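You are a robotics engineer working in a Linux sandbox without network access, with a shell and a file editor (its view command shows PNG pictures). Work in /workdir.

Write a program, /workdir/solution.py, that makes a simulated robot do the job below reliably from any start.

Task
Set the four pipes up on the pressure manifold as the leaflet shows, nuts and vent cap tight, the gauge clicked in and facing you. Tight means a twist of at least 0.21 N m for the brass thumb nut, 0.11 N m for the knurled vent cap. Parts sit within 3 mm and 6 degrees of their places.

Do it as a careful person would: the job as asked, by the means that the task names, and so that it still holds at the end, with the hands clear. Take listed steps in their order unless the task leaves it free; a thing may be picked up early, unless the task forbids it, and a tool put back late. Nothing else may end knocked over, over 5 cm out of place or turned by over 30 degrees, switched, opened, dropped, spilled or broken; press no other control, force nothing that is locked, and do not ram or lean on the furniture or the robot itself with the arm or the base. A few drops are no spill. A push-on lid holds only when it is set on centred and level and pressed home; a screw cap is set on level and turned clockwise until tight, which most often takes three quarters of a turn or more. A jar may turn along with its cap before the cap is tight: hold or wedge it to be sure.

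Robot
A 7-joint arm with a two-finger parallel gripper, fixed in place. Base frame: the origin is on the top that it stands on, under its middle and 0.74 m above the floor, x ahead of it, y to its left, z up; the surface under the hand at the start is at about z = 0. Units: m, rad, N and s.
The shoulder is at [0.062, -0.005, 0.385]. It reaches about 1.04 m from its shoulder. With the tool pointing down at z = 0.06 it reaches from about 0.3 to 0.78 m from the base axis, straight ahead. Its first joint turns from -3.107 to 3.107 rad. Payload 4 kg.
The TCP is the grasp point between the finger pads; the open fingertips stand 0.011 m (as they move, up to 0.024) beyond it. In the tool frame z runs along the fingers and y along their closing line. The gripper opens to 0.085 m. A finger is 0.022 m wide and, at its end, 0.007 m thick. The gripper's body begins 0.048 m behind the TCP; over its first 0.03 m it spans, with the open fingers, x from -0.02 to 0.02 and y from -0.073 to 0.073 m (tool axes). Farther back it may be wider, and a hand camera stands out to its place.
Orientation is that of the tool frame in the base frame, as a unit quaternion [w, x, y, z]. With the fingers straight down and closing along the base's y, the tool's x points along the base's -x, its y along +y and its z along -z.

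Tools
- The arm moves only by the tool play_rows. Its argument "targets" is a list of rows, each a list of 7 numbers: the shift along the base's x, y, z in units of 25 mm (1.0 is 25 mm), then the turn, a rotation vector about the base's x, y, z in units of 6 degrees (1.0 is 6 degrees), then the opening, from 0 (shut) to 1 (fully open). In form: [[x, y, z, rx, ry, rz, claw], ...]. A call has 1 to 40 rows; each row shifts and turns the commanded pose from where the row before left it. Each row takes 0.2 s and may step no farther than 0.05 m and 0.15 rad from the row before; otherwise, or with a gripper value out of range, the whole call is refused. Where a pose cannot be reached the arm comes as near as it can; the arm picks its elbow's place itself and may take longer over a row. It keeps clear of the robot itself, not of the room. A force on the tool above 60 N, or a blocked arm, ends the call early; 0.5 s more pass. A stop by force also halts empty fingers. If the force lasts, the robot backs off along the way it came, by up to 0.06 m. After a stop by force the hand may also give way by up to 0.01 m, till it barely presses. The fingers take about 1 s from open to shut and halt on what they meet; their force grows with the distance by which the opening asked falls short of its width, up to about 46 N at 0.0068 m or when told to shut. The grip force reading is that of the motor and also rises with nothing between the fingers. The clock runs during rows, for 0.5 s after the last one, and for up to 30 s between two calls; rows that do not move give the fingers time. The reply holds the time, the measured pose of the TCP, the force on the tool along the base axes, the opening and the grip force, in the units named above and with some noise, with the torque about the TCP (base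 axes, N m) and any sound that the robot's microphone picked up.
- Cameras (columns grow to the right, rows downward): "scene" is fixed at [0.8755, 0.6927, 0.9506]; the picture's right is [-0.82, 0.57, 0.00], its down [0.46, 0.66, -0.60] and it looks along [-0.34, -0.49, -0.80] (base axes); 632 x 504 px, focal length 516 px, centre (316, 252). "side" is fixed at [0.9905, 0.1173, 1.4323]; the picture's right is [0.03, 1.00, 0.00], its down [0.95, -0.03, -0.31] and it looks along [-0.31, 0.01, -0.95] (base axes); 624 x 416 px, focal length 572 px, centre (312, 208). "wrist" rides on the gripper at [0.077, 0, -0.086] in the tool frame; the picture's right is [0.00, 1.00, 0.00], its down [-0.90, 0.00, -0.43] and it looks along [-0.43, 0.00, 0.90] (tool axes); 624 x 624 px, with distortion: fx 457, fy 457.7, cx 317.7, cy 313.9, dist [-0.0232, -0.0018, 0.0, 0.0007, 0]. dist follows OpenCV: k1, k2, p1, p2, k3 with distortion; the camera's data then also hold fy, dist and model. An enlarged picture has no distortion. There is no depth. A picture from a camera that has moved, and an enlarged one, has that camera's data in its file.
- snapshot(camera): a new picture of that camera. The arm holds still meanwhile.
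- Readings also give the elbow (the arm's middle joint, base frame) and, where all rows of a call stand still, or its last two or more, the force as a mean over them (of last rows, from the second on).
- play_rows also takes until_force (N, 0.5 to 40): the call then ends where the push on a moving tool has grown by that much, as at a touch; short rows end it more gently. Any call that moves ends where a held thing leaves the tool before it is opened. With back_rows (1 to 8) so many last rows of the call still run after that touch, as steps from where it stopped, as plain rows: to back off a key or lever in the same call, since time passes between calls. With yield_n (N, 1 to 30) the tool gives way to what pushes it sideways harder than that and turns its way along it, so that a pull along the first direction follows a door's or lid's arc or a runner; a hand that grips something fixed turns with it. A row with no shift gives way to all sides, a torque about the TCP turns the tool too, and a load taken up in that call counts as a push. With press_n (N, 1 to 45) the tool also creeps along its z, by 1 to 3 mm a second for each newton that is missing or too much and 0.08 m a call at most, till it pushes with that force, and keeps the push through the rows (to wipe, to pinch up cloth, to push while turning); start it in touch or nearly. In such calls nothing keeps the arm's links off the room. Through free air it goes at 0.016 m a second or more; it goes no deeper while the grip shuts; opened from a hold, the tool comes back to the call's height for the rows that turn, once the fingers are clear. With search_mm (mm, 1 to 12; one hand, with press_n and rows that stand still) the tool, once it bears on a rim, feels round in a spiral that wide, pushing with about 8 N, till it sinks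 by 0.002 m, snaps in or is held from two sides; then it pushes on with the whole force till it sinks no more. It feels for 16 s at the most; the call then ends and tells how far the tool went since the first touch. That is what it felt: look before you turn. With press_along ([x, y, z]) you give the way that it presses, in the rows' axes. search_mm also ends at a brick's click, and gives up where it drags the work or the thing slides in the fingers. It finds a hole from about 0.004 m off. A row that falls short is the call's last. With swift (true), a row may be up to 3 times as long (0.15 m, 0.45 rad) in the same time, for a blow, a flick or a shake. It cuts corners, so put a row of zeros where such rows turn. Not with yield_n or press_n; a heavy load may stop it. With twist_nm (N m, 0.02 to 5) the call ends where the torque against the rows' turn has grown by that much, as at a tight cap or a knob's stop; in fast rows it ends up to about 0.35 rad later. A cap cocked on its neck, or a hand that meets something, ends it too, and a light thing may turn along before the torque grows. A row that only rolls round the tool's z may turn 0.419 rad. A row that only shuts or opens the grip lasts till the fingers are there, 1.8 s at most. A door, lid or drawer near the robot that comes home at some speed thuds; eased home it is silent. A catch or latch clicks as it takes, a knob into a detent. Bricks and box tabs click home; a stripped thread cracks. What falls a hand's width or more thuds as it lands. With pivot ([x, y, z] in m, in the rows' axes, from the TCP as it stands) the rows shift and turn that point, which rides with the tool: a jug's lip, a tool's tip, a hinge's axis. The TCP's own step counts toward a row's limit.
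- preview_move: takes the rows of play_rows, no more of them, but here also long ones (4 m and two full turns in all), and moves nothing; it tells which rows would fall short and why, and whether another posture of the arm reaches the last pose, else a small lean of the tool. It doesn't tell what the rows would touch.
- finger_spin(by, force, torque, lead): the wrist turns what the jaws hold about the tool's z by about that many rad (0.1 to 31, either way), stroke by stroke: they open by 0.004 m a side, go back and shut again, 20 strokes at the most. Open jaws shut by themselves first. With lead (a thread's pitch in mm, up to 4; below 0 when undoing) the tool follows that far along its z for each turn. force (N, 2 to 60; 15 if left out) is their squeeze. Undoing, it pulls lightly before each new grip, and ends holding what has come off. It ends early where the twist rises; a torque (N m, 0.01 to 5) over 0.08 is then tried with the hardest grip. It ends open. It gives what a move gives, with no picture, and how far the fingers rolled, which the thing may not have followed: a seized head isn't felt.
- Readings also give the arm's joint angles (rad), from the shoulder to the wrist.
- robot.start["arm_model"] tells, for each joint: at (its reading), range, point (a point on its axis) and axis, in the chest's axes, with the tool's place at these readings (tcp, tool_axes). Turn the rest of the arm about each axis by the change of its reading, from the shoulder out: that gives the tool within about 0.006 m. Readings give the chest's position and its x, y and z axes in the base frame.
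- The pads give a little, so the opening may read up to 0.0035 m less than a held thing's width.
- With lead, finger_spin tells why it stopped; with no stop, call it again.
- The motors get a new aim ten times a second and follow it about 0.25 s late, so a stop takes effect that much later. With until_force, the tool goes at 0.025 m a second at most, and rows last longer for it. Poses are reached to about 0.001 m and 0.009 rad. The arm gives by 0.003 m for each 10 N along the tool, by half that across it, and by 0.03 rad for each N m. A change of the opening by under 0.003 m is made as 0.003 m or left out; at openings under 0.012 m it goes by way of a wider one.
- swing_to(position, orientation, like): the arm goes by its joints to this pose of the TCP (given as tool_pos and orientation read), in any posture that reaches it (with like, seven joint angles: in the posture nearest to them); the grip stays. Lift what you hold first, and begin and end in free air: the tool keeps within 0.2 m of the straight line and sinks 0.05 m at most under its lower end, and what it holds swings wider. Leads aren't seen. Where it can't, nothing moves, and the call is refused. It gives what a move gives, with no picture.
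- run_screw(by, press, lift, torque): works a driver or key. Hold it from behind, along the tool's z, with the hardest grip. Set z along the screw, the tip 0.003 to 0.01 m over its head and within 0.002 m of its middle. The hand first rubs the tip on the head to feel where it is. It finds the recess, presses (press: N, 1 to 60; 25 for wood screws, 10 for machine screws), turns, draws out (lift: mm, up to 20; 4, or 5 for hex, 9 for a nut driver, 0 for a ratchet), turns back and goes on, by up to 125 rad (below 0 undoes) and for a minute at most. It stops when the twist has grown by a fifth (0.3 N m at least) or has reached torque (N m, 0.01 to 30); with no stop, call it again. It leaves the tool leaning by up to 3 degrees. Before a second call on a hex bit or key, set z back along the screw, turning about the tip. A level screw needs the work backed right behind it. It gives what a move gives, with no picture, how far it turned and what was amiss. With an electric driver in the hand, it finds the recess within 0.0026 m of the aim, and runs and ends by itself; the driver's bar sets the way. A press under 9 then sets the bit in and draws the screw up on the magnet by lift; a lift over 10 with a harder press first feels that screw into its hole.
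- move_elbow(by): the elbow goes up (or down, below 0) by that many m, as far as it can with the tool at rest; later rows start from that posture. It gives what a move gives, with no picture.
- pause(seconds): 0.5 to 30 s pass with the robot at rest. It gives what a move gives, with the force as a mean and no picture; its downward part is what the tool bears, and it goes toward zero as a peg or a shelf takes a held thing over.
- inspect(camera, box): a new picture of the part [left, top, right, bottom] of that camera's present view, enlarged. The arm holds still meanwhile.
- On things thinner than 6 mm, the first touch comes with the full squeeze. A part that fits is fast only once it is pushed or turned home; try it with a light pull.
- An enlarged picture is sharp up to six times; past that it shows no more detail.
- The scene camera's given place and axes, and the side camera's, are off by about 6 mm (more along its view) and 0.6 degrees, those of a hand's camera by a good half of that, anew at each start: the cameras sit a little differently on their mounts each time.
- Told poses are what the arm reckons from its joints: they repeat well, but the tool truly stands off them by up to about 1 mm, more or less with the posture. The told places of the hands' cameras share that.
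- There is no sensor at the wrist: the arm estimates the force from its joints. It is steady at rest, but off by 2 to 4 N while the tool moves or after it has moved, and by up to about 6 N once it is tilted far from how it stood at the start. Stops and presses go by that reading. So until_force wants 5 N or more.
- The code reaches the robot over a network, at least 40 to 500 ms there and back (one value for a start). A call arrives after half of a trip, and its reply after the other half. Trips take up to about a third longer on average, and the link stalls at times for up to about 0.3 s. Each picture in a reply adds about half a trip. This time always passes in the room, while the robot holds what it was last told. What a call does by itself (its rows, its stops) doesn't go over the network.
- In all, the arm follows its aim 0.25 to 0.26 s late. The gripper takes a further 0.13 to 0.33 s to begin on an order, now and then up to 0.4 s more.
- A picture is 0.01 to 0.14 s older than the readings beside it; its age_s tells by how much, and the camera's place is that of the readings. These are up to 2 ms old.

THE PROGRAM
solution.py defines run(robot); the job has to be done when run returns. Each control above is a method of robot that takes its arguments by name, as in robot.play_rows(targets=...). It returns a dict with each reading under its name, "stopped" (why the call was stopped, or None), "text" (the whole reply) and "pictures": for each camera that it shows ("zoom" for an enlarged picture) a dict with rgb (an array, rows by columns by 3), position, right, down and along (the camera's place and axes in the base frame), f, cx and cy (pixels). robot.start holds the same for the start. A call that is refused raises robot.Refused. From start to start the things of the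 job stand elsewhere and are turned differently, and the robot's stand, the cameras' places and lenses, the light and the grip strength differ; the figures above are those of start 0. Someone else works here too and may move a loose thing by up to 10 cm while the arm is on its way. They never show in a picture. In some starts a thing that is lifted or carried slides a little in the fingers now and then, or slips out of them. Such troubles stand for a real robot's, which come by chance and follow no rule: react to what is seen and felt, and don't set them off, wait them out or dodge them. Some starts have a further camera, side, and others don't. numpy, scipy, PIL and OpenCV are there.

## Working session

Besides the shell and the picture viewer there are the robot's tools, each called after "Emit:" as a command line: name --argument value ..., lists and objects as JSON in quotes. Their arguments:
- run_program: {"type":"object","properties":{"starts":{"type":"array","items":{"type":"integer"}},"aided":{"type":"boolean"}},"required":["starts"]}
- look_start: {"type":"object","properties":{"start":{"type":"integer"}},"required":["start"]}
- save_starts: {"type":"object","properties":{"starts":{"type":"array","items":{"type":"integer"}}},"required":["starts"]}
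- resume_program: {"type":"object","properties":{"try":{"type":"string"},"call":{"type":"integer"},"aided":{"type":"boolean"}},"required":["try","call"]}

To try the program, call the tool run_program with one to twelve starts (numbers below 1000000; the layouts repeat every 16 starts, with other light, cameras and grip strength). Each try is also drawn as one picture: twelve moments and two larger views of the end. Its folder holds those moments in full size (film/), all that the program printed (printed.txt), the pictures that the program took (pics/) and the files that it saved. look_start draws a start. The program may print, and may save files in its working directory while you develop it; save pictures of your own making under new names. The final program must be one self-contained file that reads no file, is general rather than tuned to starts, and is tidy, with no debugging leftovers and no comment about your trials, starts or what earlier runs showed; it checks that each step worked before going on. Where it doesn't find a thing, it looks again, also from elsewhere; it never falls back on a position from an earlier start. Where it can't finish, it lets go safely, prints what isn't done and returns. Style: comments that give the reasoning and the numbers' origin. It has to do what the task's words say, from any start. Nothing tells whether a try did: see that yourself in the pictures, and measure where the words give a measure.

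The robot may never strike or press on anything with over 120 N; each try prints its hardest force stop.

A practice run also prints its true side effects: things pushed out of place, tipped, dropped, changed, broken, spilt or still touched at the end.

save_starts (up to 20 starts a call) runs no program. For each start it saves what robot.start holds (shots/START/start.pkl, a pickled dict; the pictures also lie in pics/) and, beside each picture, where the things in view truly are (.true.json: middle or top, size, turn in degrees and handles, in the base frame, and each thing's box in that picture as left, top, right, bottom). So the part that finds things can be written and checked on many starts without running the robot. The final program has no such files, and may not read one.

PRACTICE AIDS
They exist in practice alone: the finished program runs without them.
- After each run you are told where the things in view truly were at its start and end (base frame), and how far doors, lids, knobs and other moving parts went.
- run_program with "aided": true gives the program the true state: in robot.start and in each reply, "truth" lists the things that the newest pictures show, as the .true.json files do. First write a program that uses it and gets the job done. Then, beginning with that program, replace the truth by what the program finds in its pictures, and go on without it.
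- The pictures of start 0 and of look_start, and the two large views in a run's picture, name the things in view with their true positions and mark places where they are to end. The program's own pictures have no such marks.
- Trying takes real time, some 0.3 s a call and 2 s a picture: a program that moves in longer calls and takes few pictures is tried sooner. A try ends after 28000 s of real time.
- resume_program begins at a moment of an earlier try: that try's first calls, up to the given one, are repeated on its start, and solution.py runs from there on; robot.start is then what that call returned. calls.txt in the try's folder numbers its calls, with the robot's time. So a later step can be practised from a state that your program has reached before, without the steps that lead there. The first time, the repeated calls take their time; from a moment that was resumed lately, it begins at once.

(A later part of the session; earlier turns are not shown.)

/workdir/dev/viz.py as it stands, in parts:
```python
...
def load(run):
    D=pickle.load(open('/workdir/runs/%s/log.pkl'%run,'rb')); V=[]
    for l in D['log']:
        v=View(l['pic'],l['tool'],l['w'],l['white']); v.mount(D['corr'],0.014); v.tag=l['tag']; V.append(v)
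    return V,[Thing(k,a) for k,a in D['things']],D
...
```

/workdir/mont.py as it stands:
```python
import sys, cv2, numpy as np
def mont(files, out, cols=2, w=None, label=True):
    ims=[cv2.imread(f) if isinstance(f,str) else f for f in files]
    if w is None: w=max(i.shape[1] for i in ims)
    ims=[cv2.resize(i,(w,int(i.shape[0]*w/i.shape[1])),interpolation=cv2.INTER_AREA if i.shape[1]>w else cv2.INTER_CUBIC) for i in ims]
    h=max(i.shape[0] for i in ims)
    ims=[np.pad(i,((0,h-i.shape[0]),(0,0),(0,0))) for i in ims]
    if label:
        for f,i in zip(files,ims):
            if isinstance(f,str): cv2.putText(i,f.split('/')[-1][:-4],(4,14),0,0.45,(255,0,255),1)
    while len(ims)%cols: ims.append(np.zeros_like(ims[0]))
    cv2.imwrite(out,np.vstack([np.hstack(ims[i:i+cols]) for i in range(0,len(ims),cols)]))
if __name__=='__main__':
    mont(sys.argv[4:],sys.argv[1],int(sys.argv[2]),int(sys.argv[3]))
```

```bash
cd /workdir; cat src/50_bench.py src/60_hands.py
```

```text
# ---------------------------------------------------------------------------
# The bench: what is where, and getting about over it
# ---------------------------------------------------------------------------

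PARTS = {"yoke": 1, "gauge": 1, **{pipe: 1 for pipe in PIPES}, "stopper": 4, "nut": 2, "gasket": 4, "cap": 1}
# The leaflet, the tallest thing, ends at 0.27 m.
SURVEY_HEIGHT = 0.36
# A pipe on a tray ends at 0.1 m; passing over that clears one that was moved unseen, too.
TRAVEL_FLOOR = 0.12
# The stages of a fit (mm) for a thing whose place is known to a millimetre or two.
FINE = (1.8, 1.2, 0.8, 0.6, 0.6)
# A force that surely is a touch: the arm's estimate is off by up to 6 N in motion.
BUMP = 12


class Trouble(Exception):
    """A step went wrong in a way that calls for a fresh look."""


class Bench:
    def __init__(self, robot):
        self.arm = Arm(robot)
        self.things = []
        self.held = None  # a Thing, posed in the tool's frame
        self.table = None  # points known to lie on the table
        self.correction = np.eye(4)
        self.whole = View(robot.start["pictures"]["wrist"], self.arm.tool, self.arm.width)

    def all(self, kind):
        return [thing for thing in self.things if thing.kind == kind]

    def one(self, kind):
        return self.all(kind)[0]

    def without(self, *some):
        return [thing for thing in self.things if thing not in some]

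    def in_hand(self):
        """The held thing, posed in the base frame."""
        return self.held.placed(self.arm.tool @ self.held.at)

    def outline(self, width):
        """Points all over the hand and what it holds, in the tool's frame."""
        points = hand_points(round(width, 3))
        return np.r_[points, self.held.corners()] if self.held else points

    # -- Moving ---------------------------------------------------------------

    def route(self, to, floor):
        """Rows that swing the hand round to a pose, or to a point over it, rising over what is in the way."""
        a, b = self.arm.polar(), to_polar(to)
        stride = 0.025 if self.held else 0.04
        way = np.linalg.norm([b[0] - a[0], (b[1] - a[1]) * max(a[0], b[0]), b[2] - a[2]])
        turning = abs(b[1] - a[1] + b[5] - a[5]) + np.linalg.norm(b[3:5] - a[3:5])
        shares = np.linspace(0, 1, int(max(way / stride, turning / 0.125)) + 2)
        path = [from_polar(a + (b - a) * share) for share in shares]
        terrain = Terrain(self.things)
        points = self.outline(self.arm.width)
        rises = np.array([terrain.shortfall(tool, points, floor) for tool in path])
        # The arm cuts corners by about a row, so each rise holds for the next rows too.
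        rises = np.maximum(ndimage.maximum_filter1d(rises, 3), 0)
        rises = (rises - 0.7 * stride * np.abs(np.subtract.outer(*[np.arange(len(path))] * 2))).max(axis=1)
        path = [raised(tool, rise) for tool, rise in zip(path, rises)]
        rows = blend(self.arm.aim, path[0], stride) + path[:1]
        for start, end in zip(path, path[1:]):
            rows += blend(start, end, 0.049, 0.14)
        return rows + path[-1:]

    def travel(self, to, opening=None, floor=TRAVEL_FLOOR):
        """Goes to a pose by way of free air, and feels its way down the last stretch."""
        rows = self.route(to, floor)
        if not self.arm.reaches(rows + [to]):
            self.arm.call("move_elbow", by=0.3)
            if not self.arm.reaches(rows + [to]):
                raise Trouble("the arm doesn't reach")
        # Empty fingers change their opening, but only once they have risen.
        late = len(rows) if self.held or opening is None else len(rows) - min(len(rows) // 2, 6)
        self.check(self.arm.follow(rows, [self.arm.opening] * late + [opening] * (len(rows) - late)))
        self.arm.square_up()
        if self.arm.aim[2, 3] - to[2, 3] > 5 * MM:
            self.check(self.arm.line(to, until_force=BUMP))

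    @staticmethod
    def check(stopped):
        if stopped:
            raise Trouble(f"the arm stopped: {stopped}")

    # -- Taking pictures ------------------------------------------------------

    def snap(self, thing=None, margin=0.015):
        """The whole picture, or the part round a thing enlarged."""
        low, side = np.zeros(2), self.whole.size.min()
        if thing:
            local = apply(inverse(self.arm.tool @ LENS @ self.correction), thing.centre())
            # Enlarging gains nothing beyond six times.
            side = int(np.clip(2 * (thing.radius + margin) * self.whole.f / local[2], side / 6, side))
            low = np.clip(self.whole.centre + self.whole.f * local[:2] / local[2] - side / 2, 0, self.whole.size - side)
        reply = self.arm.call("inspect", camera="wrist", box=[int(v) for v in (*low, *(low + side))])
        view = View(reply["pictures"]["zoom"], self.arm.tool, self.arm.width, self.whole.white if thing else None)
        if not thing:
            self.whole = view
        self.mount([view])
        return view

    def mount(self, views):
        """Applies the calibration, and masks the leaflet, whose drawings look like the parts."""
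        for view in views:
            view.mount(self.correction, 0.014 if self.things else 0.03)
            for leaflet in self.all("leaflet"):
                view.hide(apply(leaflet.at, leaflet.solids[0].corners()), 0.01 * view.f)

    def viewpoints(self, thing, count, distance):
        """Tool poses that show the thing unhidden and from well apart, for little travel."""
        centre, tools = thing.centre(), []
        for slant, azimuth, roll, far in itertools.product(
                (0.15, 0.45, 0.7), np.radians(np.arange(0, 360, 30)), np.radians(np.arange(-90, 91, 30)), (1, 1.25, 1.6)):
            along = turn(UP * azimuth) @ turn((0, slant, 0)) @ -UP
            camera = turn_onto(LENS[:3, 2] * (1, -1, -1), turn(-UP * (azimuth + roll)) @ along)
            rot = turn(UP * (azimuth + roll)) @ camera @ DOWN
            tools.append(pose(centre - far * distance * along - rot @ LENS[:3, 3], rot))
        tools, terrain = np.array(tools), Terrain(self.things)
        tools = tools[np.isfinite(terrain.strain(tools)) & (tools[:, 2, 2] < -0.6)]
        tools = tools[[terrain.shortfall(tool, self.outline(FULL_OPEN)[::3], TRAVEL_FLOOR) <= 0 for tool in tools]]
        if not len(tools):
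            raise Trouble(f"there is no way to look at the {thing.kind}")
        eyes = tools[:, :3, :3] @ LENS[:3, 3] + tools[:, :3, 3]
        ways, spans = unit(eyes - centre), np.linalg.norm(eyes - centre, axis=1)
        corners = thing.corners()[::len(thing.hull) // 8 + 1]
        tall = [other for other in self.without(thing) if other.corners()[:, 2].max() > centre[2] + 0.01]
        hidden = np.mean([np.isfinite(first_met(tall, corner, unit(eyes - corner))[0]) for corner in corners], axis=0)
        polars = np.array([to_polar(tool) for tool in tools])
        costs = 2 * hidden + 4 * spans + 0.4 * np.arccos(-tools[:, 2, 2]) + 0.5 * (ways[:, 2] > 0.95) + terrain.strain(tools)
        chosen, roll = [], self.arm.polar()[5]
        for _ in range(count):
            apart = np.arccos(np.clip(ways @ ways[chosen].T, -1, 1)).min(axis=1, initial=0.7)
            chosen.append(np.argmin(costs + 0.1 * np.abs(polars[:, 5] - roll) - 3 * apart))
            roll = polars[chosen[-1], 5]
        return tools[chosen]

    def views_of(self, thing, count=2, distance=0.25, zoom=True):
        """Whole pictures of the thing's place, and enlarged ones."""
        wide, close = [], []
        for tool in self.viewpoints(thing, count, distance):
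            self.travel(tool, FULL_OPEN)
            wide.append(self.snap())
            if zoom:
                close.append(self.snap(thing))
        return wide, close

    def sweep(self, again=False):
        """Pictures nearly straight down, from two arcs round the robot. Leaning
        out by 0.445 rad sets the camera upright. A second sweep looks from elsewhere."""
        azimuths = np.arange(-97.5, 98, 15) if again else np.arange(-90, 91, 15)
        if self.arm.polar()[1] > 0:
            azimuths = azimuths[::-1]
        near, far = ((0.5, -0.1), (0.72, -0.6)) if again else ((0.44, -0.25), (0.66, -0.445))
        views = []
        for (radius, lean), azimuth in [(near, a) for a in azimuths] + [(far, a) for a in azimuths[::-1]]:
            self.travel(from_polar([radius, np.radians(azimuth), SURVEY_HEIGHT, 0, lean, 0]), FULL_OPEN, 0.3)
            views.append(self.snap())
        return views

    @staticmethod
    def evidence(views, centre=None):
        if centre is not None:
            return Evidence(views, centre[:2] - 0.2, centre[:2] + 0.2)
        eyes = np.array([view.eye[:2] for view in views])
        return Evidence(views, eyes.min(axis=0) - 0.3, eyes.max(axis=0) + 0.3)

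    # -- Knowing where things are -----------------------------------------------

    def survey(self):
        """Finds everything, and calibrates the camera."""
        self.arm.line(raised(self.arm.aim, max(SURVEY_HEIGHT - self.arm.aim[2, 3], 0)))
        self.arm.square_up()
        views = []
        for again in (False, True):
            views += self.sweep(again)
            if len(self.things) < 2:
                evidence = self.evidence(views)
                self.things = find("manifold", 1, evidence, [], 0.3)
                self.things += find("leaflet", 1, evidence, self.things, 0.2)
                if len(self.things) < 2:
                    continue
                self.calibrate(views)
            self.mount(views)
            evidence = self.evidence(views)
            for kind, count in PARTS.items():
                self.things += find(kind, count - len(self.all(kind)), evidence, self.things, 0.5)
            if all(len(self.all(kind)) == count for kind, count in PARTS.items()):
                break
        if len(self.things) < 2:
            raise Trouble("the manifold or the leaflet is nowhere to be seen")
        self.find_trays(views)
        self.table = np.vstack([thing.corners()[:, :2] for thing in self.things])

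    def calibrate(self, views):
        """Looks at the manifold with the hand rolled and leant in six ways."""
        manifold, near = self.one("manifold"), []
        terrain = Terrain(self.things)
        for roll, lean, height in ((-1.6, 0, 0.3), (-0.8, 0.2, 0.24), (0, -0.3, 0.22), (0.8, 0.2, 0.24), (1.6, 0, 0.3), (0, 0.1, 0.33)):
            tool = from_polar([*to_polar(manifold.at)[:2], height, 0, lean, roll])
            camera = tool @ LENS
            aimed = camera[:3, 3] + camera[:3, 2] * (0.03 - camera[2, 3]) / camera[2, 2]
            tool = shifted(tool, (manifold.at[:3, 3] - aimed) * (1, 1, 0))
            tool = raised(tool, max(terrain.shortfall(tool, hand_points(FULL_OPEN), 0), 0))
            if np.isfinite(terrain.strain(tool[None])[0]):
                self.travel(tool)
                near.append(self.snap())
        fitted, self.correction = calibrate(near + best_views(views, manifold, 5), manifold, np.eye(4), (6, 4, 3, 2, 1.5, 1, 1, 0.7))
        manifold.move(fitted.at)

    def read_leaflet(self):
        """The pipes in the order of the ports."""
        leaflet = self.one("leaflet")
        wide, _ = self.views_of(Thing("drawing", leaflet.at, [Block((-15, 55, 1), (190, 95, 2), None, SHEET)]), 2, zoom=False)
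        for view in wide:
            view.mount(self.correction)
        leaflet.move(fit(leaflet, wide, self.without(leaflet), STANDING).at)
        return read_order(leaflet, wide)

    def find_trays(self, views):
        """The trays are as grey as shadows are, so they are sought from what lies on their pegs."""
        gaskets = np.array([gasket.centre() for gasket in self.all("gasket") if gasket.centre()[2] > 0.015])
        if len(gaskets) > 1:
            row = flat_pose(*gaskets.mean(axis=0), heading(np.linalg.svd(gaskets - gaskets.mean(axis=0))[2][0]))
            self.things.append(find_tray("gasket tray", row, 75, views, self.things))
        for yoke in self.all("yoke"):
            self.things.append(find_tray("yoke tray", yoke.at, -65, views, self.things))

    def track(self, thing, views):
        """Follows the manifold or a tray. Trays slide at a touch of 2 N. Returns the fit's support."""
        others = self.without(thing) + ([self.in_hand()] if self.held else [])
        loose = np.array([MM, MM, 1e-6, 1e-5, 1e-5, 0.003])
        fitted = fit(thing, views, others, loose, FINE)
        if fitted.support < 0.6:
            slid = fit(thing, views, others, 8 * loose, (10, 6, 4, 2.5) + FINE)
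            fitted = slid if slid.support > fitted.support + 0.05 else fitted
        self.shift(thing, fitted.at)
        return fitted.support

    def shift(self, thing, at):
        """What is on the manifold or a tray goes along with it."""
        back = inverse(thing.at)
        for other in self.things:
            on_it = other.kind in PARTS and (np.abs(apply(back, other.centre()))[:2] < thing.hull.max(axis=0)[:2]).all()
            if other is thing or (on_it and thing.kind not in PARTS):
                other.move(at @ back @ other.at)

    def measure(self, thing, wide, close):
        """Fits a loose thing to close views. Returns whether it is there."""
        others = self.without(thing)
        guesses = [thing]
        if thing.kind in ("nut", "cap", "gauge"):
            # From afar these look much the same either way up.
            flip = pose(thing.middle) @ pose(rot=turn(np.pi * (UP if thing.kind == "gauge" else np.array([1, 0, 0]))))
            guesses.append(thing.placed(thing.at @ flip @ pose(-thing.middle)))
        for attempt in range(2):
            fits = [fit(fit(guess, wide, others), close, others, reaches=FINE) for guess in guesses]
            for each in fits:
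                each.share = likeness(each, close, others)
            best = max(fits, key=merit)
            if attempt or (best.support > 0.6 and best.share > 0.5):
                break
            guesses = fits + find(thing.kind, 1, self.evidence(wide, thing.centre()), others)
        there = best.support > 0.45 and best.share > 0.5
        if there:
            thing.move(best.at)
        return there

    def find_again(self, thing):
        """Looks for a thing round its last place, and failing that all over the table."""
        for search in (lambda: self.evidence(self.views_of(thing, 4, 0.36, False)[0], thing.centre()),
                       lambda: self.evidence(self.sweep()), lambda: self.evidence(self.sweep(True))):
            found = find(thing.kind, 1, search(), self.without(thing), 0.5)
            if found:
                return self.shift(thing, found[0].at)
        raise Trouble(f"the {thing.kind} is nowhere to be seen")

    def examine(self, thing):
        """Measures a loose thing from close by, and makes sure of its neighbours."""
        for _ in range(3):
            wide, close = self.views_of(thing)
            centre = thing.centre()
            for tray in self.all("gasket tray") + self.all("yoke tray"):
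                if np.linalg.norm(tray.centre() - centre) < 0.2:
                    self.track(tray, wide)
            there = self.measure(thing, wide, close)
            sharp = there and np.linalg.norm(thing.centre() - centre) < 0.015
            for other in self.without(thing):
                if other.kind in PARTS and not other.seated and np.linalg.norm(other.centre() - centre) < 0.15:
                    if likeness(other, wide, self.without(other), unseen=1) < 0.35:
                        self.find_again(other)
            if sharp:
                return
            if not there:
                self.find_again(thing)
        raise Trouble(f"the {thing.kind} can't be made out")
# ---------------------------------------------------------------------------
# Handling: taking parts, and setting them down
# ---------------------------------------------------------------------------

# How far (m and rad, along the tool's axes) a part may sit from where it was
# gripped. The pads centre it and keep it square to their closing line.
IN_HAND = np.array([3 * MM, 0.5 * MM, 3 * MM, 0.01, 0.15, 0.01])
# A force at which a part that is being set down has landed.
LANDED = 7


class Hands(Bench):
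    def grips(self, thing):
        """Whether the fingers are shut on the thing. The pads give, so its width reads up to 3.5 mm low."""
        return -3.7 * MM < self.arm.width - width_of(thing.kind) < 2.5 * MM

    def look_again(self, thing):
        """A last look at a thing under the hand, from a posture that shares its errors with the grip."""
        seen = fit(thing, [self.snap(thing)], self.without(thing), np.array([MM, MM, 0.3 * MM, 0.01, 0.01, 0.01]), FINE)
        if seen.support < 0.4:
            raise Trouble(f"the {thing.kind} is no longer where it was")
        thing.move(seen.at)

    def pick(self, thing, way):
        """Grips a thing that has just been examined, and lifts it clear."""
        arm, grip = self.arm, inverse(way.at) @ way.tool
        back = 0.03 * way_in(way.tool)
        thing.move(way.at)
        self.travel(shifted(way.tool, back + 0.01 * UP), way.opening)
        arm.settle(shifted(way.tool, back + 0.01 * UP), MM)
        self.look_again(thing)
        tool = thing.at @ grip
        arm.line(shifted(tool, back))
        arm.settle(shifted(tool, back))
        self.check(arm.line(tool, 0.003, until_force=BUMP))
        arm.settle(tool, 0.8 * MM)
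        arm.grip(0)
        if not self.grips(thing):
            arm.grip(way.opening)
            raise Trouble(f"the fingers missed the {thing.kind}")
        self.things.remove(thing)
        self.held = thing
        at = inverse(arm.tool) @ thing.at
        thing.move(self.squared(thing.placed(at)))
        self.check(arm.line(shifted(tool, back), 0.006))
        self.look_in_hand()

    @staticmethod
    def squared(thing):
        """The pose in the tool's frame that the shutting pads give to a thing."""
        gauge = thing.kind == "gauge"
        axis, middle = thing.at[:3, 1 if gauge else 2], apply(thing.at, UP * 0.048 if gauge else thing.middle)
        rot = turn_onto(axis, axis * (1, 0, 1)) @ thing.at[:3, :3]
        if thing.kind == "yoke":
            rot = turn_onto(rot[:, 0], rot[:, 0] * (1, 0, 1)) @ rot
        aside = np.sign(middle[1]) * (18.5 * MM - WALL / 2) if thing.kind == "gasket" else 0
        return pose((middle[0], aside, middle[2]), rot) @ pose(-apply(inverse(thing.at), middle))

    def look_in_hand(self):
        """Measures how the held thing sits in the fingers, where it may have slid."""
        thing, tool = self.in_hand(), self.arm.tool
        if not self.grips(thing):
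            raise Trouble(f"the {thing.kind} has left the fingers")
        view, axes = self.snap(thing, 0.01), tool[:3, :3]
        seen = fit(thing, [view], (), IN_HAND, FINE, axes)
        if seen.support < 0.65:
            pivot = tool @ pose(UP * (tip(self.arm.width) - 0.008))
            guesses = [thing.placed(pivot @ pose(np.array([x, 0, z]) * MM, turn((0, lean, 0))) @ inverse(pivot) @ thing.at)
                       for x, z, lean in itertools.product((-5, 0, 5), (-4, 0, 4, 9), (-0.25, 0, 0.25))]
            guesses.sort(key=lambda guess: -likeness(guess, [view]))
            fits = [fit(guess, [view], (), IN_HAND, (4, 2.5) + FINE, axes) for guess in guesses[:5]]
            seen = max([seen] + fits, key=lambda each: each.support + 0.05 * (each is seen))
        self.held.support = seen.support
        if seen.support > 0.4:
            self.held.move(inverse(tool) @ seen.at)

    def hover(self, at, height):
        """Carries the held thing to a height over a pose and makes sure of the grip. Returns the tool pose for that pose."""
        self.travel(raised(at @ inverse(self.held.at), height))
        self.look_in_hand()
        return at @ inverse(self.held.at)

    def let_go(self, opening, rise=0.04):
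        """Opens the fingers and draws them off. Returns the thing, as it was left."""
        arm, thing = self.arm, self.held
        thing.move(self.in_hand().at)
        self.things.append(thing)
        self.held = None
        arm.aim = arm.tool
        arm.grip(opening)
        back = shifted(arm.aim, 0.03 * way_in(arm.aim))
        arm.follow(blend(arm.aim, back, 0.006) + blend(back, raised(back, rise - 0.03), 0.02))
        return thing

    def lower(self, tool, past):
        """Lowers the held thing to a tool pose, and up to `past` farther till it lands.
        Where it lands on a rim instead, it feels round for the hole."""
        arm = self.arm
        arm.line(raised(tool, -past), 0.002, until_force=LANDED)
        if arm.tool[2, 3] > tool[2, 3] + 4 * MM and self.grips(self.held):
            arm.follow([arm.aim] * 3, press_n=10, search_mm=4, press_along=[0, 0, -1])
            arm.aim = arm.tool
            if arm.tool[2, 3] > tool[2, 3] + 2.5 * MM:
                raise Trouble(f"the {self.held.kind} met something on its way down")
        if not self.grips(self.held):
            raise Trouble(f"the {self.held.kind} has left the fingers")

    def put_down(self, way):
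        """Sets the held thing down at a station."""
        arm, entry = self.arm, STEM * (self.held.kind == "gauge" and tilt_of(way.at) < 0.1)
        tool = self.hover(way.at, entry + 0.015)
        if entry:
            tray = self.one("yoke tray")
            before = tray.at
            self.track(tray, [self.snap(), self.snap(self.held.placed(way.at), 0.02)])
            tool = tray.at @ inverse(before) @ tool
        arm.line(raised(tool, entry + 4 * MM))
        arm.settle(raised(tool, entry + 4 * MM))
        self.lower(tool, 0.7 * MM)
        self.let_go(way.opening)

    def set_aside(self):
        """Gets rid of the held thing, in whatever grip it is. Where the fingertips stand out below it, it has to fall a little."""
        for drop in np.array([0, 4, 10]) * MM:
            stops = stations(self.held, inverse(self.held.at)[None], self.things, self.table, drop)
            best = min(stops, key=lambda stop: stop.costs[0], default=None)
            if best and np.isfinite(best.costs[0]):
                return self.put_down(best.way(0))
        raise Trouble(f"there is nowhere to put the {self.held.kind}")

    def make_room(self, thing):
        """Moves the nearest loose part that can be gripped away from a thing that can't."""
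        def gap(other):
            return cKDTree(other.corners()).query(thing.corners())[0].min()

        for other in sorted((other for other in self.without(thing) if other.kind in PARTS), key=gap):
            if gap(other) < 0.08 and not other.seated and other.kind != "gasket":
                self.examine(other)
                move = plan(other, None, self.without(other), self.table)
                if move:
                    self.pick(other, move[0])
                    return self.put_down(move[1])
        raise Trouble(f"there is no room to grip the {thing.kind}")

    def fetch(self, thing, goal):
        """Takes a thing that has just been examined in a grip that suits its goal."""
        for _ in range(5):
            move = plan(thing, goal, self.without(thing), self.table)
            if move:
                take, leave, at_goal = move
                self.pick(thing, take)
                if at_goal:
                    return
                self.put_down(leave)
            else:
                self.make_room(thing)
            self.examine(thing)
        raise Trouble(f"the {thing.kind} won't come into a grip that suits")

    def recover(self):
        """After trouble: backs off upward, and takes note of a part that has left the fingers."""
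        arm = self.arm
        arm.aim = arm.tool
        if self.held and not self.grips(self.held):
            thing, self.held = self.held, None
            fallen = thing.placed(arm.tool @ thing.at)
            thing.move(resting(thing, fallen.at[:3, :3], *fallen.centre()[:2], 0).at)
            self.things.append(thing)
        arm.line(raised(arm.aim, 0.04), 0.008, until_force=40)
```

```bash
cd /workdir; cat build.py dev/log.py dev/t_all.py dev/t_capgauge.py dev/see.py
```

```text
import sys,glob,pickle
import numpy as np
# build.py [dev tail [RUN CALL]]: src/*.py -> lib.py and solution.py (+ dev/log.py + tail; with RUN CALL the logged state is embedded)
parts=[open(f).read().rstrip()+'\n' for f in sorted(glob.glob('/workdir/src/*.py'))]
text='\n\n'.join(parts)
open('/workdir/lib.py','w').write(text)
def plain(x):
    if isinstance(x,np.ndarray): return x.tolist()
    if isinstance(x,dict): return {k:plain(v) for k,v in x.items()}
    if isinstance(x,(list,tuple)): return [plain(v) for v in x]
    return x.item() if isinstance(x,np.generic) else x
if len(sys.argv)>1:
    text+='\n\n'+open('/workdir/dev/log.py').read()
    if len(sys.argv)>2:
        st=pickle.load(open('/workdir/runs/%s/log.pkl'%sys.argv[2],'rb'))['states'][int(sys.argv[3])]
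        text+='\nRESUME=(%s,%r)\n'%(sys.argv[3],plain(st))
    else: text+='\nRESUME=None\n'
    text+='\n\n'+open(sys.argv[1]).read()
open('/workdir/solution.py','w').write(text)
# ---- dev logging ----
import pickle,time
LOG=[]; MOVES=[]; CALLS=[0]
import resource; T0=time.time()
def P(*a): print('[%d %.0fs]'%(CALLS[0],CLOCK[0]),*a,flush=True)
CLOCK=[0]; TRUTH={}
def mm(v,d=1): return np.round(np.asarray(v)*1e3,d).tolist()
def dg(v,d=1): return np.round(np.degrees(v),d).tolist()
def instrument(b,first=0):
    CALLS[0]=first
    call=b.arm.call
    def call2(name,**k):
        r=call(name,**k); CALLS[0]+=1; CLOCK[0]=r.get('clock',CLOCK[0])
        MOVES.append((CALLS[0],name,b.arm.tool,b.arm.width,b.arm.force,b.arm.torque,b.arm.joints,{x:y for x,y in k.items() if x!='targets'},len(k.get('targets',[]))))
        if r.get('truth'): TRUTH['now']=r['truth']
        if r.get('stopped') and not (QUIET[0] and 'torque grew' in r['stopped']): P('  STOP',r['stopped'].replace('stopped in ','').replace('the force on the tool changed by as much as was asked','force').replace('the torque grew by the amount asked','twist').split(';')[0][:90],'F',np.round(b.arm.force,1).tolist())
        snd=r.get('sound') or r.get('sounds') or r.get('heard')
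        if snd: P('  SOUND',[(k,v) for k,v in r.items() if v is snd])
        return r
    b.arm.call=call2
    snap=b.snap
    def snap2(*a,**k):
        v=snap(*a,**k); LOG.append(dict(call=CALLS[0],tool=v.tool,w=v.width,white=v.white,q=b.arm.joints,corr=b.correction,state=state(b))); return v
    b.snap=snap2
def state(b): return dict(things=[(t.kind,t.at,t.seated) for t in b.things],held=b.held and (b.held.kind,b.held.at),corr=b.correction,table=b.table is not None and cv2.convexHull(np.float32(b.table))[:,0],white=b.whole.white,opening=b.arm.opening,aim=b.arm.aim)
STATES={}
def checkpoint(b,name):
    STATES[CALLS[0]]=state(b); P('==',name,'(real %.0f cpu %.0f rss %d)'%(time.time()-T0,time.process_time(),resource.getrusage(0).ru_maxrss/1024))
def restore(b,st):
    b.things=[]
    for k,a,s in st['things']: t=Thing(k,np.array(a)); t.seated=s; b.things.append(t)
    b.held=st['held'] and Thing(st['held'][0],np.array(st['held'][1])); b.correction=np.array(st['corr']); b.table=np.array(st['table']); b.whole.white=np.float32(st['white']); b.arm.opening=st['opening']; b.arm.aim=np.array(st['aim'])
def save(): pickle.dump(dict(log=LOG,states=STATES,moves=MOVES),open('log.pkl','wb'))
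def err(t):
    tt=[x for x in TRUTH.get('now') or [] if t.kind.split()[0] in x['name']]
    if not tt: return ''
    x=min(tt,key=lambda x:np.linalg.norm(x['centre']-t.centre())); return 'err %s tilt %s'%(mm(t.centre()-x['centre']),x.get('tilt'))
def wrap_method(cls,name,after):
    f=getattr(cls,name)
    def g(self,*a,**k):
        r=f(self,*a,**k); after(self,r,*a); return r
    setattr(cls,name,g)
_fit=fit; LASTFIT=[None]
def fit(*a,**k):
    r=_fit(*a,**k); LASTFIT[0]=r; return r
wrap_method(Bench,'examine',lambda b,r,t:P('examined',t.kind,mm(t.centre()),'tilt',dg(tilt_of(t.at)),err(t)))
wrap_method(Bench,'find_again',lambda b,r,t:P('FOUND AGAIN',t.kind,mm(t.centre()),'tilt',dg(tilt_of(t.at)),err(t)))
_lih=Hands.look_in_hand
def lih(self):
    a=self.held.placed(self.held.at); _lih(self); h=self.held
    P('  in hand',h.kind,'w',mm(self.arm.width),'moved',mm(h.centre()-a.centre()),dg(turn_of(h.at[:3,:3]@a.at[:3,:3].T)),'sup %.2f'%h.support)
Hands.look_in_hand=lih
_track=Bench.track
def track(self,t,v):
    a=t.at; r=_track(self,t,v)
    if t.kind=='manifold' or np.abs(t.at-a).max()>0.002: P('  track',t.kind,mm((t.at-a)[:2,3]),dg(wrap(heading(t.at[:3,0])-heading(a[:3,0])),2),'sup %.2f'%r)
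    return r
Bench.track=track
_plan=plan
def plan(t,*a):
    r=_plan(t,*a)
    P('  plan',t.kind,r and 'lean %.0f gap %.1f > lean %.0f %s'%(180-dg(tilt_of(r[0].tool)),(r[0].opening-width_of(t.kind))*500,180-dg(tilt_of(r[1].tool)),'goal' if r[2] else 'station %s tilt %.0f'%(mm(r[1].at[:3,3],0),dg(tilt_of(r[1].at))))); return r
def begin(robot):
    if RESUME:
        st=dict(robot.pause(seconds=0.5)); st['pictures']=robot.snapshot(camera='wrist')['pictures']; robot.start=st
    b=Job(robot); instrument(b,RESUME[0]+2 if RESUME else 0)
    if RESUME: restore(b,RESUME[1])
    return b
Job.stroked=lambda b,gone,stopped: P('   stroke %.2f'%gone,'STOP' if stopped else '','T',np.round(b.arm.torque,2).tolist(),'F',np.round(b.arm.force,1).tolist(),'w',mm(b.arm.width)) if stopped or VERBOSE[0] else None
VERBOSE=[False]; QUIET=[False]
_confirm=Job.confirm
def confirm(b,part,place):
    try: _confirm(b,part,place)
    finally:
        s=LASTFIT[0]; a,o,t=b.offset(s,place); P('  confirm',part.kind,'aside',mm(a),'over',mm(o),'turned',dg(t),'sup %.2f'%s.support,err(s))
Job.confirm=confirm
ORDER=list(PIPES)
def work(b,upto=99):
    order=ORDER
    if not RESUME:
        b.survey(); order=b.read_leaflet(); P('found',len(b.things),order==ORDER); checkpoint(b,'survey')
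    done=sum(t.seated for t in b.things)
    for name,kind,place in steps(order)[done:upto]:
        b.assemble(kind,place); checkpoint(b,name)
Job.note=lambda b,what,v: P('  ',what,mm(v),'sup %.2f'%LASTFIT[0].support)
def phantoms(b):
    for name,kind,place in steps(ORDER)[:15]:
        t=Thing(kind,b.goal(place)); t.seated=True; b.things.append(t)
def Z(b,tool): return 'dz %.1f dxy %s F %s T %s w %.1f'%((b.arm.tool[2,3]-tool[2,3])*1e3,mm((b.arm.tool-tool)[:2,3]),np.round(b.arm.force,1).tolist(),np.round(b.arm.torque,2).tolist(),b.arm.width*1e3)
def run(robot):
    b=begin(robot)
    try: work(b,15)
    except Trouble as e: P('TROUBLE',e)
    finally: save()
def run(robot):
    b=begin(robot); arm=b.arm; VERBOSE[0]=True
    try:
        phantoms(b)
        cap=b.one('cap'); place=VENT@spot(0,0,30)
        b.examine(cap); b.fetch(cap,raised(b.goal(place),0.003)); b.put_in(place); checkpoint(b,'cap on')
        op=width_of('cap')+0.009
        tools=stroke(cap.placed(b.goal(place)),b.without(cap),op); P('rows',len(tools),dg(tilt_of(tools[0])))
        stalls=0
        for k in range(6):
            tools=b.come_over(cap,place,tools,op); s=b.sight(cap,place); P('cap',s and (mm(b.offset(s,place)[:2]),s.support))
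            if stalls>=2: break
            arm.line(tools[0],0.004,until_force=BUMP)
            for j in range(4):
                t=b.wring(cap,tools,op,0.25); stalls=stalls+1 if t is not None and t<0.3 else 0
                if stalls>=2: break
            arm.line(raised(arm.aim,0.04),0.008)
        cap.seated=True; checkpoint(b,'cap done')
        g=b.one('gauge'); place=SOCKET@spot(0,0,24)
        b.examine(g); b.fetch(g,b.goal(place)); way=b.align(place); checkpoint(b,'gauge over')
        for f in (6,8,12,16,20):
            arm.line(raised(way.tool,-0.012),0.001,until_force=f); P('gauge down',Z(b,way.tool),[l for l in arm.reply['text'].split('\n') if 'click' in l or 'sound' in l])
        checkpoint(b,'gauge down')
        b.let_go(way.opening); s=b.sight(g,place); P('gauge',s and (mm(b.offset(s,place)[:2]),s.support))
    except Trouble as e: P('TROUBLE',e)
    finally: save()
# see.py RUN cols width call...  : logged pictures with the outlines known at the time
import sys; sys.path[:0]=['/workdir','/workdir/dev']
from viz import *
run=sys.argv[1]; L,S=logged(run); ims=[]
for c in sys.argv[4:]:
    c=min(L,key=lambda k:abs(k-int(c))); v,K,h=view_of(run,L[c]); K=[t for t in K if t.kind!='leaflet']+([h] if h else [])
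    im=draw(v,[t for t in K if v.sees(t.corners()).any()],K); cv2.putText(im,str(c),(8,28),0,0.9,(0,255,255),2); ims.append(im)
mont(ims,'/workdir/dbg/a.png',int(sys.argv[2]),int(sys.argv[3]))
```

```bash
cd /workdir; ls runs | tail -8; ls runs/033_start0 runs/035_start0; grep -n -i "crack\|SOUND" runs/03[345]_start0/printed.txt | head; tail -40 runs/033_start0/printed.txt | cut -c1-200; tail -5 runs/033_start0/calls.txt | cut -c1-250
```

```text
028_start0
029_start0
030_start0
031_start0
032_start0
033_start0
034_start0
035_start0
runs/033_start0:
calls.txt
film
film.png
log.pkl
pics
printed.txt
solution.py

runs/035_start0:
calls.txt
film
film.png
log.pkl
pics
printed.txt
solution.py
runs/034_start0/printed.txt:62:[350 591s]   SOUND snap
[715 1041s] == checkpoint stopper on port 3
[723 1049s] examined stopper [471.1, -114.0, 27.6] tilt 4.4 err [-0.9, -0.0, -0.4] tilt 4
[723 1049s]   plan stopper lean 4 gap 7.0 > lean 0 goal cost 0.04
[734 1065s]   in hand stopper w 35.2 moved [-0.0, 0.4, -0.3] [0.0, -0.1, -0.0] sup 0.92
[738 1074s]   in hand stopper w 35.2 moved [0.9, -0.2, -0.5] [0.0, -0.1, 0.0] sup 0.80
[739 1074s]   track manifold [-0.5, -0.9] 0.0 sup 0.46
[745 1082s]   STOP play_rows stopped in row 9: the force on the tool changed by as much as was asked; the commanded pose now lies on the ro F [0.4, 0.2, -2.3]
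[749 1103s]   confirm stopper aside 0.8 over 0.8 turned 0.1 sup 0.86 err [0.6, -0.8, -0.4] tilt 0
[749 1103s] == checkpoint stopper on port 4
[757 1110s] examined yoke [527.2, 493.2, 25.0] tilt 0.7 err [1.2, -0.8, -0.0] tilt 0
[757 1110s]   plan yoke lean 1 gap 4.0 > lean 0 goal cost 0.38
[767 1124s]   in hand yoke w 34.0 moved [0.2, 0.5, -0.3] [0.0, 0.7, 0.2] sup 0.70
[772 1132s]   in hand yoke w 34.0 moved [0.4, 0.3, -0.1] [0.0, -0.3, -0.0] sup 0.72
[773 1132s]   track manifold [0.5, 0.9] -0.01 sup 0.52
[776 1138s]   STOP play_rows stopped in row 17: the force on the tool changed by as much as was asked; the commanded pose now lies on the r F [0.5, 0.0, -2.5]
[779 1142s]   confirm yoke aside 0.3 over 1.2 turned 0.3 sup 0.77 err [0.0, 1.0, -0.4] tilt 0
[779 1142s] == checkpoint yoke
[789 1152s] examined nut [534.0, 411.7, 7.1] tilt 1.2 err [-0.0, -0.3, -0.9] tilt 0
[789 1152s]   plan nut lean 1 gap 7.0 > lean 0 goal cost 0.17
[804 1176s]   in hand nut w 29.6 moved [0.1, 0.4, -0.2] [0.1, 0.4, -0.0] sup 0.78
[808 1183s]   in hand nut w 29.6 moved [-0.3, -0.0, -0.5] [0.0, 0.6, -0.0] sup 0.90
[809 1183s]   track manifold [0.1, -0.5] 0.02 sup 0.61
[820 1199s]   track manifold [-0.1, 0.1] -0.02 sup 0.48
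[934 1575s]   STOP play_rows stopped in row 24: the torque grew by the amount asked; the commanded pose is now the measured one F [3.3, 1.5, -0.5]
[934 1575s]    stroke 1.56 STOP T [-0.08, 0.47, 0.07] F [3.3, 1.5, -0.5] w 29.3
[938 1582s]   STOP play_rows stopped in row 3: the torque grew by the amount asked; the commanded pose is now the measured one F [2.8, -0.4, 0.0]
[938 1582s]    stroke 0.06 STOP T [0.2, 0.52, -0.04] F [2.8, -0.4, 0.0] w 29.6
[942 1587s]   STOP play_rows stopped in row 3: the torque grew by the amount asked; the commanded pose is now the measured one F [2.0, 0.3, -0.5]
[942 1587s]    stroke 0.06 STOP T [0.13, 0.29, 0.03] F [2.0, 0.3, -0.5] w 29.6
[945 1590s]   confirm nut aside 1.0 over -2.7 turned 0.5 sup 0.82 err [-0.2, -0.2, 0.6] tilt 0
Trying again: the nut doesn't seem to sit in its place.
[954 1600s] examined nut [482.4, 121.4, 142.9] tilt 0.9 err [-0.6, -0.6, -0.1] tilt 0
[954 1600s]   plan nut lean 1 gap 7.0 > lean 0 goal cost 0.13
[962 1612s]   STOP play_rows stopped in row 5: the held thing left the tool; the commanded pose is now the measured one F [1.8, -0.6, -0.6]
Trying again: the arm stopped: stopped in row 5: the held thing left the tool; the commanded pose is now the measured one.
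Trying again: the nut is nowhere to be seen.
Trying again: the nut is nowhere to be seen.
Trying again: the nut is nowhere to be seen.
Trying again: the nut is nowhere to be seen.
[1794 2441s] TROUBLE the nut can't be put in
1790 2430.7 s inspect
1791 2430.8 s preview_move
1792 2433.2 s play_rows
1793 2433.3 s inspect
1794 2441.3 s play_rows
```

```bash
cd /workdir; cat runs/035_start0/printed.txt | cut -c1-170 | grep -v "^\[.*in hand\|track\|plan" | head -90; cat dev/t_torque.py
```

```text
[125 161s] examined nut [533.9, 411.8, 7.4] tilt 1.1 err [-0.1, -0.2, -0.6] tilt 0
[148 196s] == nut on (real 62 cpu 3 rss 168)
[153 202s] height ([0.4, 6.9], [-0.4, -0.2])
[203 366s] free 29.875784753611278 ['1.25*', '3.49', '3.49', '3.49', '3.50', '3.50', '3.48', '3.49', '3.49', '0.70']
[223 415s] level 0.1 total 35.02 ['0.36*', '2.02', '0.55*', '2.03*', '0.19*']
[239 446s] level 0.15 total 37.46 ['2.03', '0.35*', '0.03*', '0.03*']
[247 456s] level 0.2 total 37.50 ['0.03*', '0.02*']
[255 466s] level 0.25 total 37.59 ['0.03*', '0.05*']
[265 478s] level 0.3 total 37.83 ['0.11*', '0.12*']
[274 489s] level 0.35 total 38.09 ['0.13*', '0.13*']
[282 500s] level 0.45 total 38.39 ['0.16*', '0.14*']
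[287 503s] height ([0.3, -0.2], [-0.2, -0.1])
[299 520s] examined cap [540.0, 599.0, 17.7] tilt 0.1 
[324 559s] == cap on (real 559 cpu 6 rss 174)
[329 569s] height ([0.9, 2.2], [0.9, -0.4])
[353 616s] free 6.9876478914906714 ['1.40', '1.40', '1.39', '1.40', '1.39']
[375 670s] level 0.07 total 12.65 ['0.97*', '0.57*', '1.40', '1.39', '1.33*']
[396 720s] level 0.1 total 17.86 ['1.40', '1.40', '1.40', '0.29*', '0.73*']
[408 740s] level 0.14 total 18.90 ['0.98*', '0.01*', '0.04*']
[417 751s] level 0.18 total 18.99 ['0.06*', '0.03*']
[425 761s] level 0.25 total 19.14 ['0.06*', '0.09*']
[432 771s] height ([1.5, -0.9], [1.4, -0.8])
def curve(b,part,place,free,levels,rows):
    arm=b.arm; op=width_of(part.kind)+0.009
    tools=stroke(part.placed(b.goal(place)),b.without(part),op)
    def height():
        nonlocal tools
        tools=b.come_over(part,place,tools,op); s=b.sight(part,place); P('height',s and (mm(b.offset(s,place)[:2]),mm(apply(inverse(b.goal(place)),s.centre())[:2]))); 
        arm.line(raised(tools[0],0.022)); arm.line(tools[0],0.004,until_force=BUMP)
    total=[0]; out=[]
    def stroked(s,gone,stopped): total[0]+=gone; out.append('%.2f%s'%(gone,'*' if stopped else ''))
    Job.stroked=stroked
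    height()
    while total[0]<free-0.2:
        b.wring(part,tools[:int((free-total[0])/STROKE_STEP)+1:2],op,0.2)
    P('free',total[0],out); 
    for level in levels:
        out.clear(); st=0
        for k in range(5):
            t=b.wring(part,tools[:rows],op,level); st=st+1 if t is not None and t<0.25 else 0
            if st>=2: break
        P('level',level,'total %.2f'%total[0],out)
    arm.line(raised(arm.aim,0.04),0.008); height(); arm.line(raised(arm.aim,0.04),0.008)
def run(robot):
    b=begin(robot); arm=b.arm; QUIET[0]=True
    try:
        nut=b.loose('nut')[0]; place=STUDS[0]@spot(0,0,138)
        b.examine(nut); b.fetch(nut,raised(b.goal(place),0.0085)); b.put_in(place); checkpoint(b,'nut on')
        curve(b,nut,place,30,(0.1,0.15,0.2,0.25,0.3,0.35,0.45),30); nut.seated=True
        phantoms(b)
        cap=b.one('cap'); place=VENT@spot(0,0,30)
        b.examine(cap); b.fetch(cap,raised(b.goal(place),0.003)); b.put_in(place); checkpoint(b,'cap on')
        curve(b,cap,place,7,(0.07,0.1,0.14,0.18,0.25),30)
    except Trouble as e: P('TROUBLE',e)
    finally: save()
```

```bash
cd /workdir; sed -n 38,70p runs/034_start0/printed.txt | cut -c1-220; python3 - <<'E'
import pickle
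s=pickle.load(open('shots/0/start.pkl','rb')); print([k for k in s])
E
cat dev/data.py dev/replay.py dev/plans.py dev/viz.py
```

```text
[254 437s] == cap done (real 581 cpu 5 rss 171)
[262 446s] examined gauge [395.0, 602.3, 17.4] tilt 90.1 
[262 446s]   plan gauge lean 15 gap 7.0 > lean 15 station [598.0, 267.0, 10.0] tilt 90
[277 470s]   in hand gauge w 48.1 moved [0.3, 0.1, -0.6] [0.0, 0.1, -0.0] sup 0.62
[282 483s]   in hand gauge w 48.1 moved [-0.4, 0.3, 0.5] [0.0, -0.1, 0.0] sup 0.60
[296 497s] examined gauge [616.5, 236.3, 9.6] tilt 90.0 
[296 497s]   plan gauge lean 45 gap 7.0 > lean 45 station [423.0, 586.0, 12.0] tilt 0
[307 520s]   in hand gauge w 48.1 moved [-0.7, 0.1, -0.1] [0.1, -1.1, -0.1] sup 0.69
[311 532s]   in hand gauge w 48.1 moved [0.2, 0.1, 0.0] [-0.0, 0.9, 0.0] sup 0.97
[326 548s] examined gauge [422.9, 585.3, 48.0] tilt 0.4 
[326 548s]   plan gauge lean 0 gap 7.0 > lean 0 goal
[338 564s]   in hand gauge w 47.7 moved [-0.1, 0.1, 0.0] [0.2, 0.4, -0.0] sup 0.71
[343 575s]   in hand gauge w 47.7 moved [-0.5, -0.2, -0.2] [0.1, 0.1, 0.0] sup 0.74
[344 575s]   track manifold [0.3, 0.6] 0.09 sup 0.68
[345 576s] == gauge over (real 750 cpu 13 rss 183)
[346 581s]   STOP row 20: force F [1.1, 0.2, 1.2]
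[346 581s] gauge down dz 2.0 dxy [0.2, 0.0] F [1.1, 0.2, 1.2] T [0.0, 0.13, 0.07] w 47.7 []
[347 583s]   STOP row 6: force F [1.3, 0.3, 1.3]
[347 583s] gauge down dz 2.0 dxy [0.5, 0.0] F [1.3, 0.3, 1.3] T [0.0, 0.14, 0.05] w 47.7 []
[348 585s]   STOP row 9: force F [1.3, 0.6, -0.3]
[348 585s] gauge down dz 2.0 dxy [0.5, 0.1] F [1.3, 0.6, -0.3] T [-0.02, 0.12, 0.01] w 47.7 []
[349 588s]   STOP row 11: force F [1.2, 0.8, 0.1]
[349 588s] gauge down dz 1.9 dxy [0.6, 0.2] F [1.2, 0.8, 0.1] T [-0.04, 0.07, 0.01] w 47.7 []
[350 591s]   STOP row 12: force F [1.9, 2.1, -3.0]
[350 591s]   SOUND snap
[350 591s] gauge down dz 0.5 dxy [0.5, 0.4] F [1.9, 2.1, -3.0] T [-0.13, 0.04, 0.01] w 47.7 []
[350 591s] == gauge down (real 770 cpu 13 rss 183)
[353 594s] gauge ([0.2, 0.6], np.float64(0.6170613702974872))
['stopped', 'text', 'clock', 'tool_pos', 'orientation', 'force', 'wrist_torque', 'grip_width', 'gripper_force', 'joint angles', 'elbow', 'chest position', 'chest axes', 'pictures', 'arm_model']
import pickle,glob,json,numpy as np
def rundir(s): return '/workdir/runs/%s_start%d'%('021' if s==0 else '022' if s<9 else '023',s)
def survey(s): return pickle.load(open(rundir(s)+'/log.pkl','rb'))
def truth(s):
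    """all things listed in any survey view, without repeats"""
    out=[]
    for l in survey(s):
        for t in l['truth'] or []:
            if not any(u['name']==t['name'] and np.allclose(u['centre'],t['centre'],atol=0.003) for u in out): out.append(t)
    return out
# offline: the survey's finding on the pictures of run 027, for time and memory
import sys,time,resource; sys.path[:0]=['/workdir','/workdir/dev']
from viz import *
L,S=logged('027_start0'); t0=time.time()
V=[view_of('027_start0',l)[0] for c,l in L.items() if c<112][:26]
K=things_of(S[113]); known=[k for k in K if k.kind in('manifold','leaflet')]
for v in V: v.mount(S[113]['corr'],0.014); v.hide(apply(known[1].at,known[1].solids[0].corners()),5)
E=Bench.evidence(V); print(E.shape)
for kind,n in PARTS.items():
    f=find(kind,n,E,known,0.5); known+=f
    print(kind,[round(1e3*min(np.linalg.norm(k.centre()-x.centre()) for k in K if k.kind==kind),1) for x in f],'%.0fs'%(time.time()-t0),resource.getrusage(0).ru_maxrss//1024)
import sys,time,pickle; sys.path[:0]=['/workdir','/workdir/dev']
from lib import *
def known(s):
    K=[Thing(k,a) for k,a in pickle.load(open('/tmp/known%d.pkl'%s,'rb')) if k!='corr']
    for t in K:
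        if t.kind in('cap','nut','stopper') and (tilt_of(t.at)<0.22 or t.kind=='cap' and tilt_of(t.at)>2.8):
            z=t.corners()[:,2].min(); t.move(resting(t,np.eye(3),*t.centre()[:2],0.008 if z>0.003 else 0).at)
    for t in K:
        if t.kind=='gauge' and t.at[2,1]<0: t.move(t.at@flat_pose(0,0,0,np.pi))
    from data import truth
    for t in truth(s):
        kind=next((k for k in [*PIPES,'gasket','stopper','nut'] if k.split()[0] in t['name'] and ('pipe' in k)==('pipe' in t['name'])),None)
        if kind and not any(np.linalg.norm(x.centre()-t['centre'])<0.012 for x in K):
            x=Thing(kind,np.eye(4)); x.move(pose(np.array(t['centre'])-x.middle)); K.append(x)
    return K
def deg(a): return int(round(np.degrees(a)))
def go(s):
    t0=time.time(); K=known(s); m=K[0]; table=np.vstack([t.corners()[:,:2] for t in K]); out='%d:'%s
    steps=[('gasket',PORTS[i]@spot(0,0,20)) for i in range(4)]+[(p,PORTS[i]@spot(0,0,23)) for i,p in enumerate(PIPES)]+[('stopper',PORTS[i]@spot(0,0,101)) for i in range(4)]
    steps+=[('yoke',spot(0,24,128))]+[('nut',a@spot(0,0,139)) for a in STUDS]+[('cap',VENT@spot(0,0,30)),('gauge',SOCKET@spot(0,0,24))]
    for kind,g in steps:
        t=next((t for t in K if t.kind==kind and not t.seated),None); goal=m.at@g
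        if t is None: out+=' NO '+kind; continue
        if kind!='gasket':
            txt=''
            for hop in range(4):
                r=plan(t,goal,[o for o in K if o is not t],table)
                if r is None: txt+='FAIL r%.2f'%np.hypot(*t.centre()[:2]); break
                a,b,fin=r
                if hop==0: c=plan.cost
                txt+='(%d>%d%s)'%(deg(np.pi-tilt_of(a.tool)),deg(np.pi-tilt_of(b.tool)),'' if fin else '@%d'%deg(tilt_of(b.at)))
                t.move(b.at)
                if fin: break
            if txt!='(0>0)' or c>1.5: out+=' %s%s%.1f'%(kind.split()[0],txt,c)
        t.move(goal); t.seated=True
    print(out,'%.0fs'%(time.time()-t0),flush=True)
if __name__=='__main__':
    for s in sys.argv[1:]: go(int(s))
import sys; sys.path[:0]=['/workdir','/workdir/dev']
from lib import *
from mont import mont
def draw(view,things,others=(),scale=1,crop=None):
    im=cv2.resize(view.rgb[:,:,::-1],None,fx=scale,fy=scale,interpolation=cv2.INTER_CUBIC)
    for t in things:
        try: p,px,n,w,c=outline_in(view,t,[o for o in others if o is not t])
        except Exception as e: continue
        for u in px: cv2.circle(im,tuple(np.round(((u+0.5)*scale-0.5)*16).astype(int)),12,(255,0,255),-1,cv2.LINE_AA,4)
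    if crop is not None:
        u=(view.project(crop[0][None])[0]*scale).astype(int); r=int(crop[1]*view.f/apply(view.back,crop[0])[2]*scale)
        im=np.pad(im,((2*r,2*r),(2*r,2*r),(0,0))); u=np.clip(u,-r,im.shape[0]-3*r)
        im=im[u[1]+r:u[1]+3*r,u[0]+r:u[0]+3*r]
    return im
def warp(v,img,o,ex,ey,shape):
    lens=np.array([[v.f,0,v.centre[0]],[0,v.f,v.centre[1]],[0,0,1]])@v.back[:3]
    G=np.r_[np.c_[ex,ey,o],[[0,0,1]]]
    return cv2.warpPerspective(img,lens@G,shape,flags=cv2.INTER_LINEAR|cv2.WARP_INVERSE_MAP)
def ortho(V,T,w,h,c=0.0005,grid=0.02):
    """mean of views on the xy plane of T, centred; x right, y up"""
    sh=(int(w/c),int(h/c)); o=apply(T,np.array([-w/2,h/2,0])); S=0;N=0
    for v in V:
        f=warp(v,v.free,o,T[:3,0]*c,-T[:3,1]*c,sh)[...,None]; S=S+warp(v,v.rgb,o,T[:3,0]*c,-T[:3,1]*c,sh)*f; N=N+f
    im=np.ascontiguousarray(np.clip(S/(N+1e-6)*1.3,0,255)[:,:,::-1].astype(np.uint8))
    for k in range(-20,21):
        for j in range(-20,21):
            cv2.circle(im,(int(round((w/2+k*grid)/c)),int(round((h/2+j*grid)/c))),2 if k%5==0 and j%5==0 else 1,(0,0,255) if k==0 or j==0 else (0,255,0),-1)
    return im
import pickle
def load(run):
    D=pickle.load(open('/workdir/runs/%s/log.pkl'%run,'rb')); V=[]
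    for l in D['log']:
        v=View(l['pic'],l['tool'],l['w'],l['white']); v.mount(D['corr'],0.014); v.tag=l['tag']; V.append(v)
    return V,[Thing(k,a) for k,a in D['things']],D
import json,glob
from PIL import Image
def logged(run):
    D=pickle.load(open('/workdir/runs/%s/log.pkl'%run,'rb')); F=sorted(glob.glob('/workdir/runs/%s/pics/*_zoom.json'%run),key=lambda f:int(f.split('/')[-1].split('_')[0]))
    for l,f in zip(D['log'][::-1],F[::-1]): l['file']=f[:-5]
    return {l['call']:l for l in D['log']},D['states']
def things_of(st):
    K=[]
    for k,a,s in st['things']: t=Thing(k,np.array(a)); t.seated=s; K.append(t)
    return K
def view_of(run,l):
    f=l['file']; p=json.load(open(f+'.json')); p['rgb']=np.array(Image.open(f+'.png').convert('RGB'))
    v=View(p,l['tool'],l['w'],l['white']); v.mount(l['corr'],0.014)
    K=things_of(l['state']); h=l['state']['held']
    return v,K,h and Thing(h[0],l['tool']@h[1])
```

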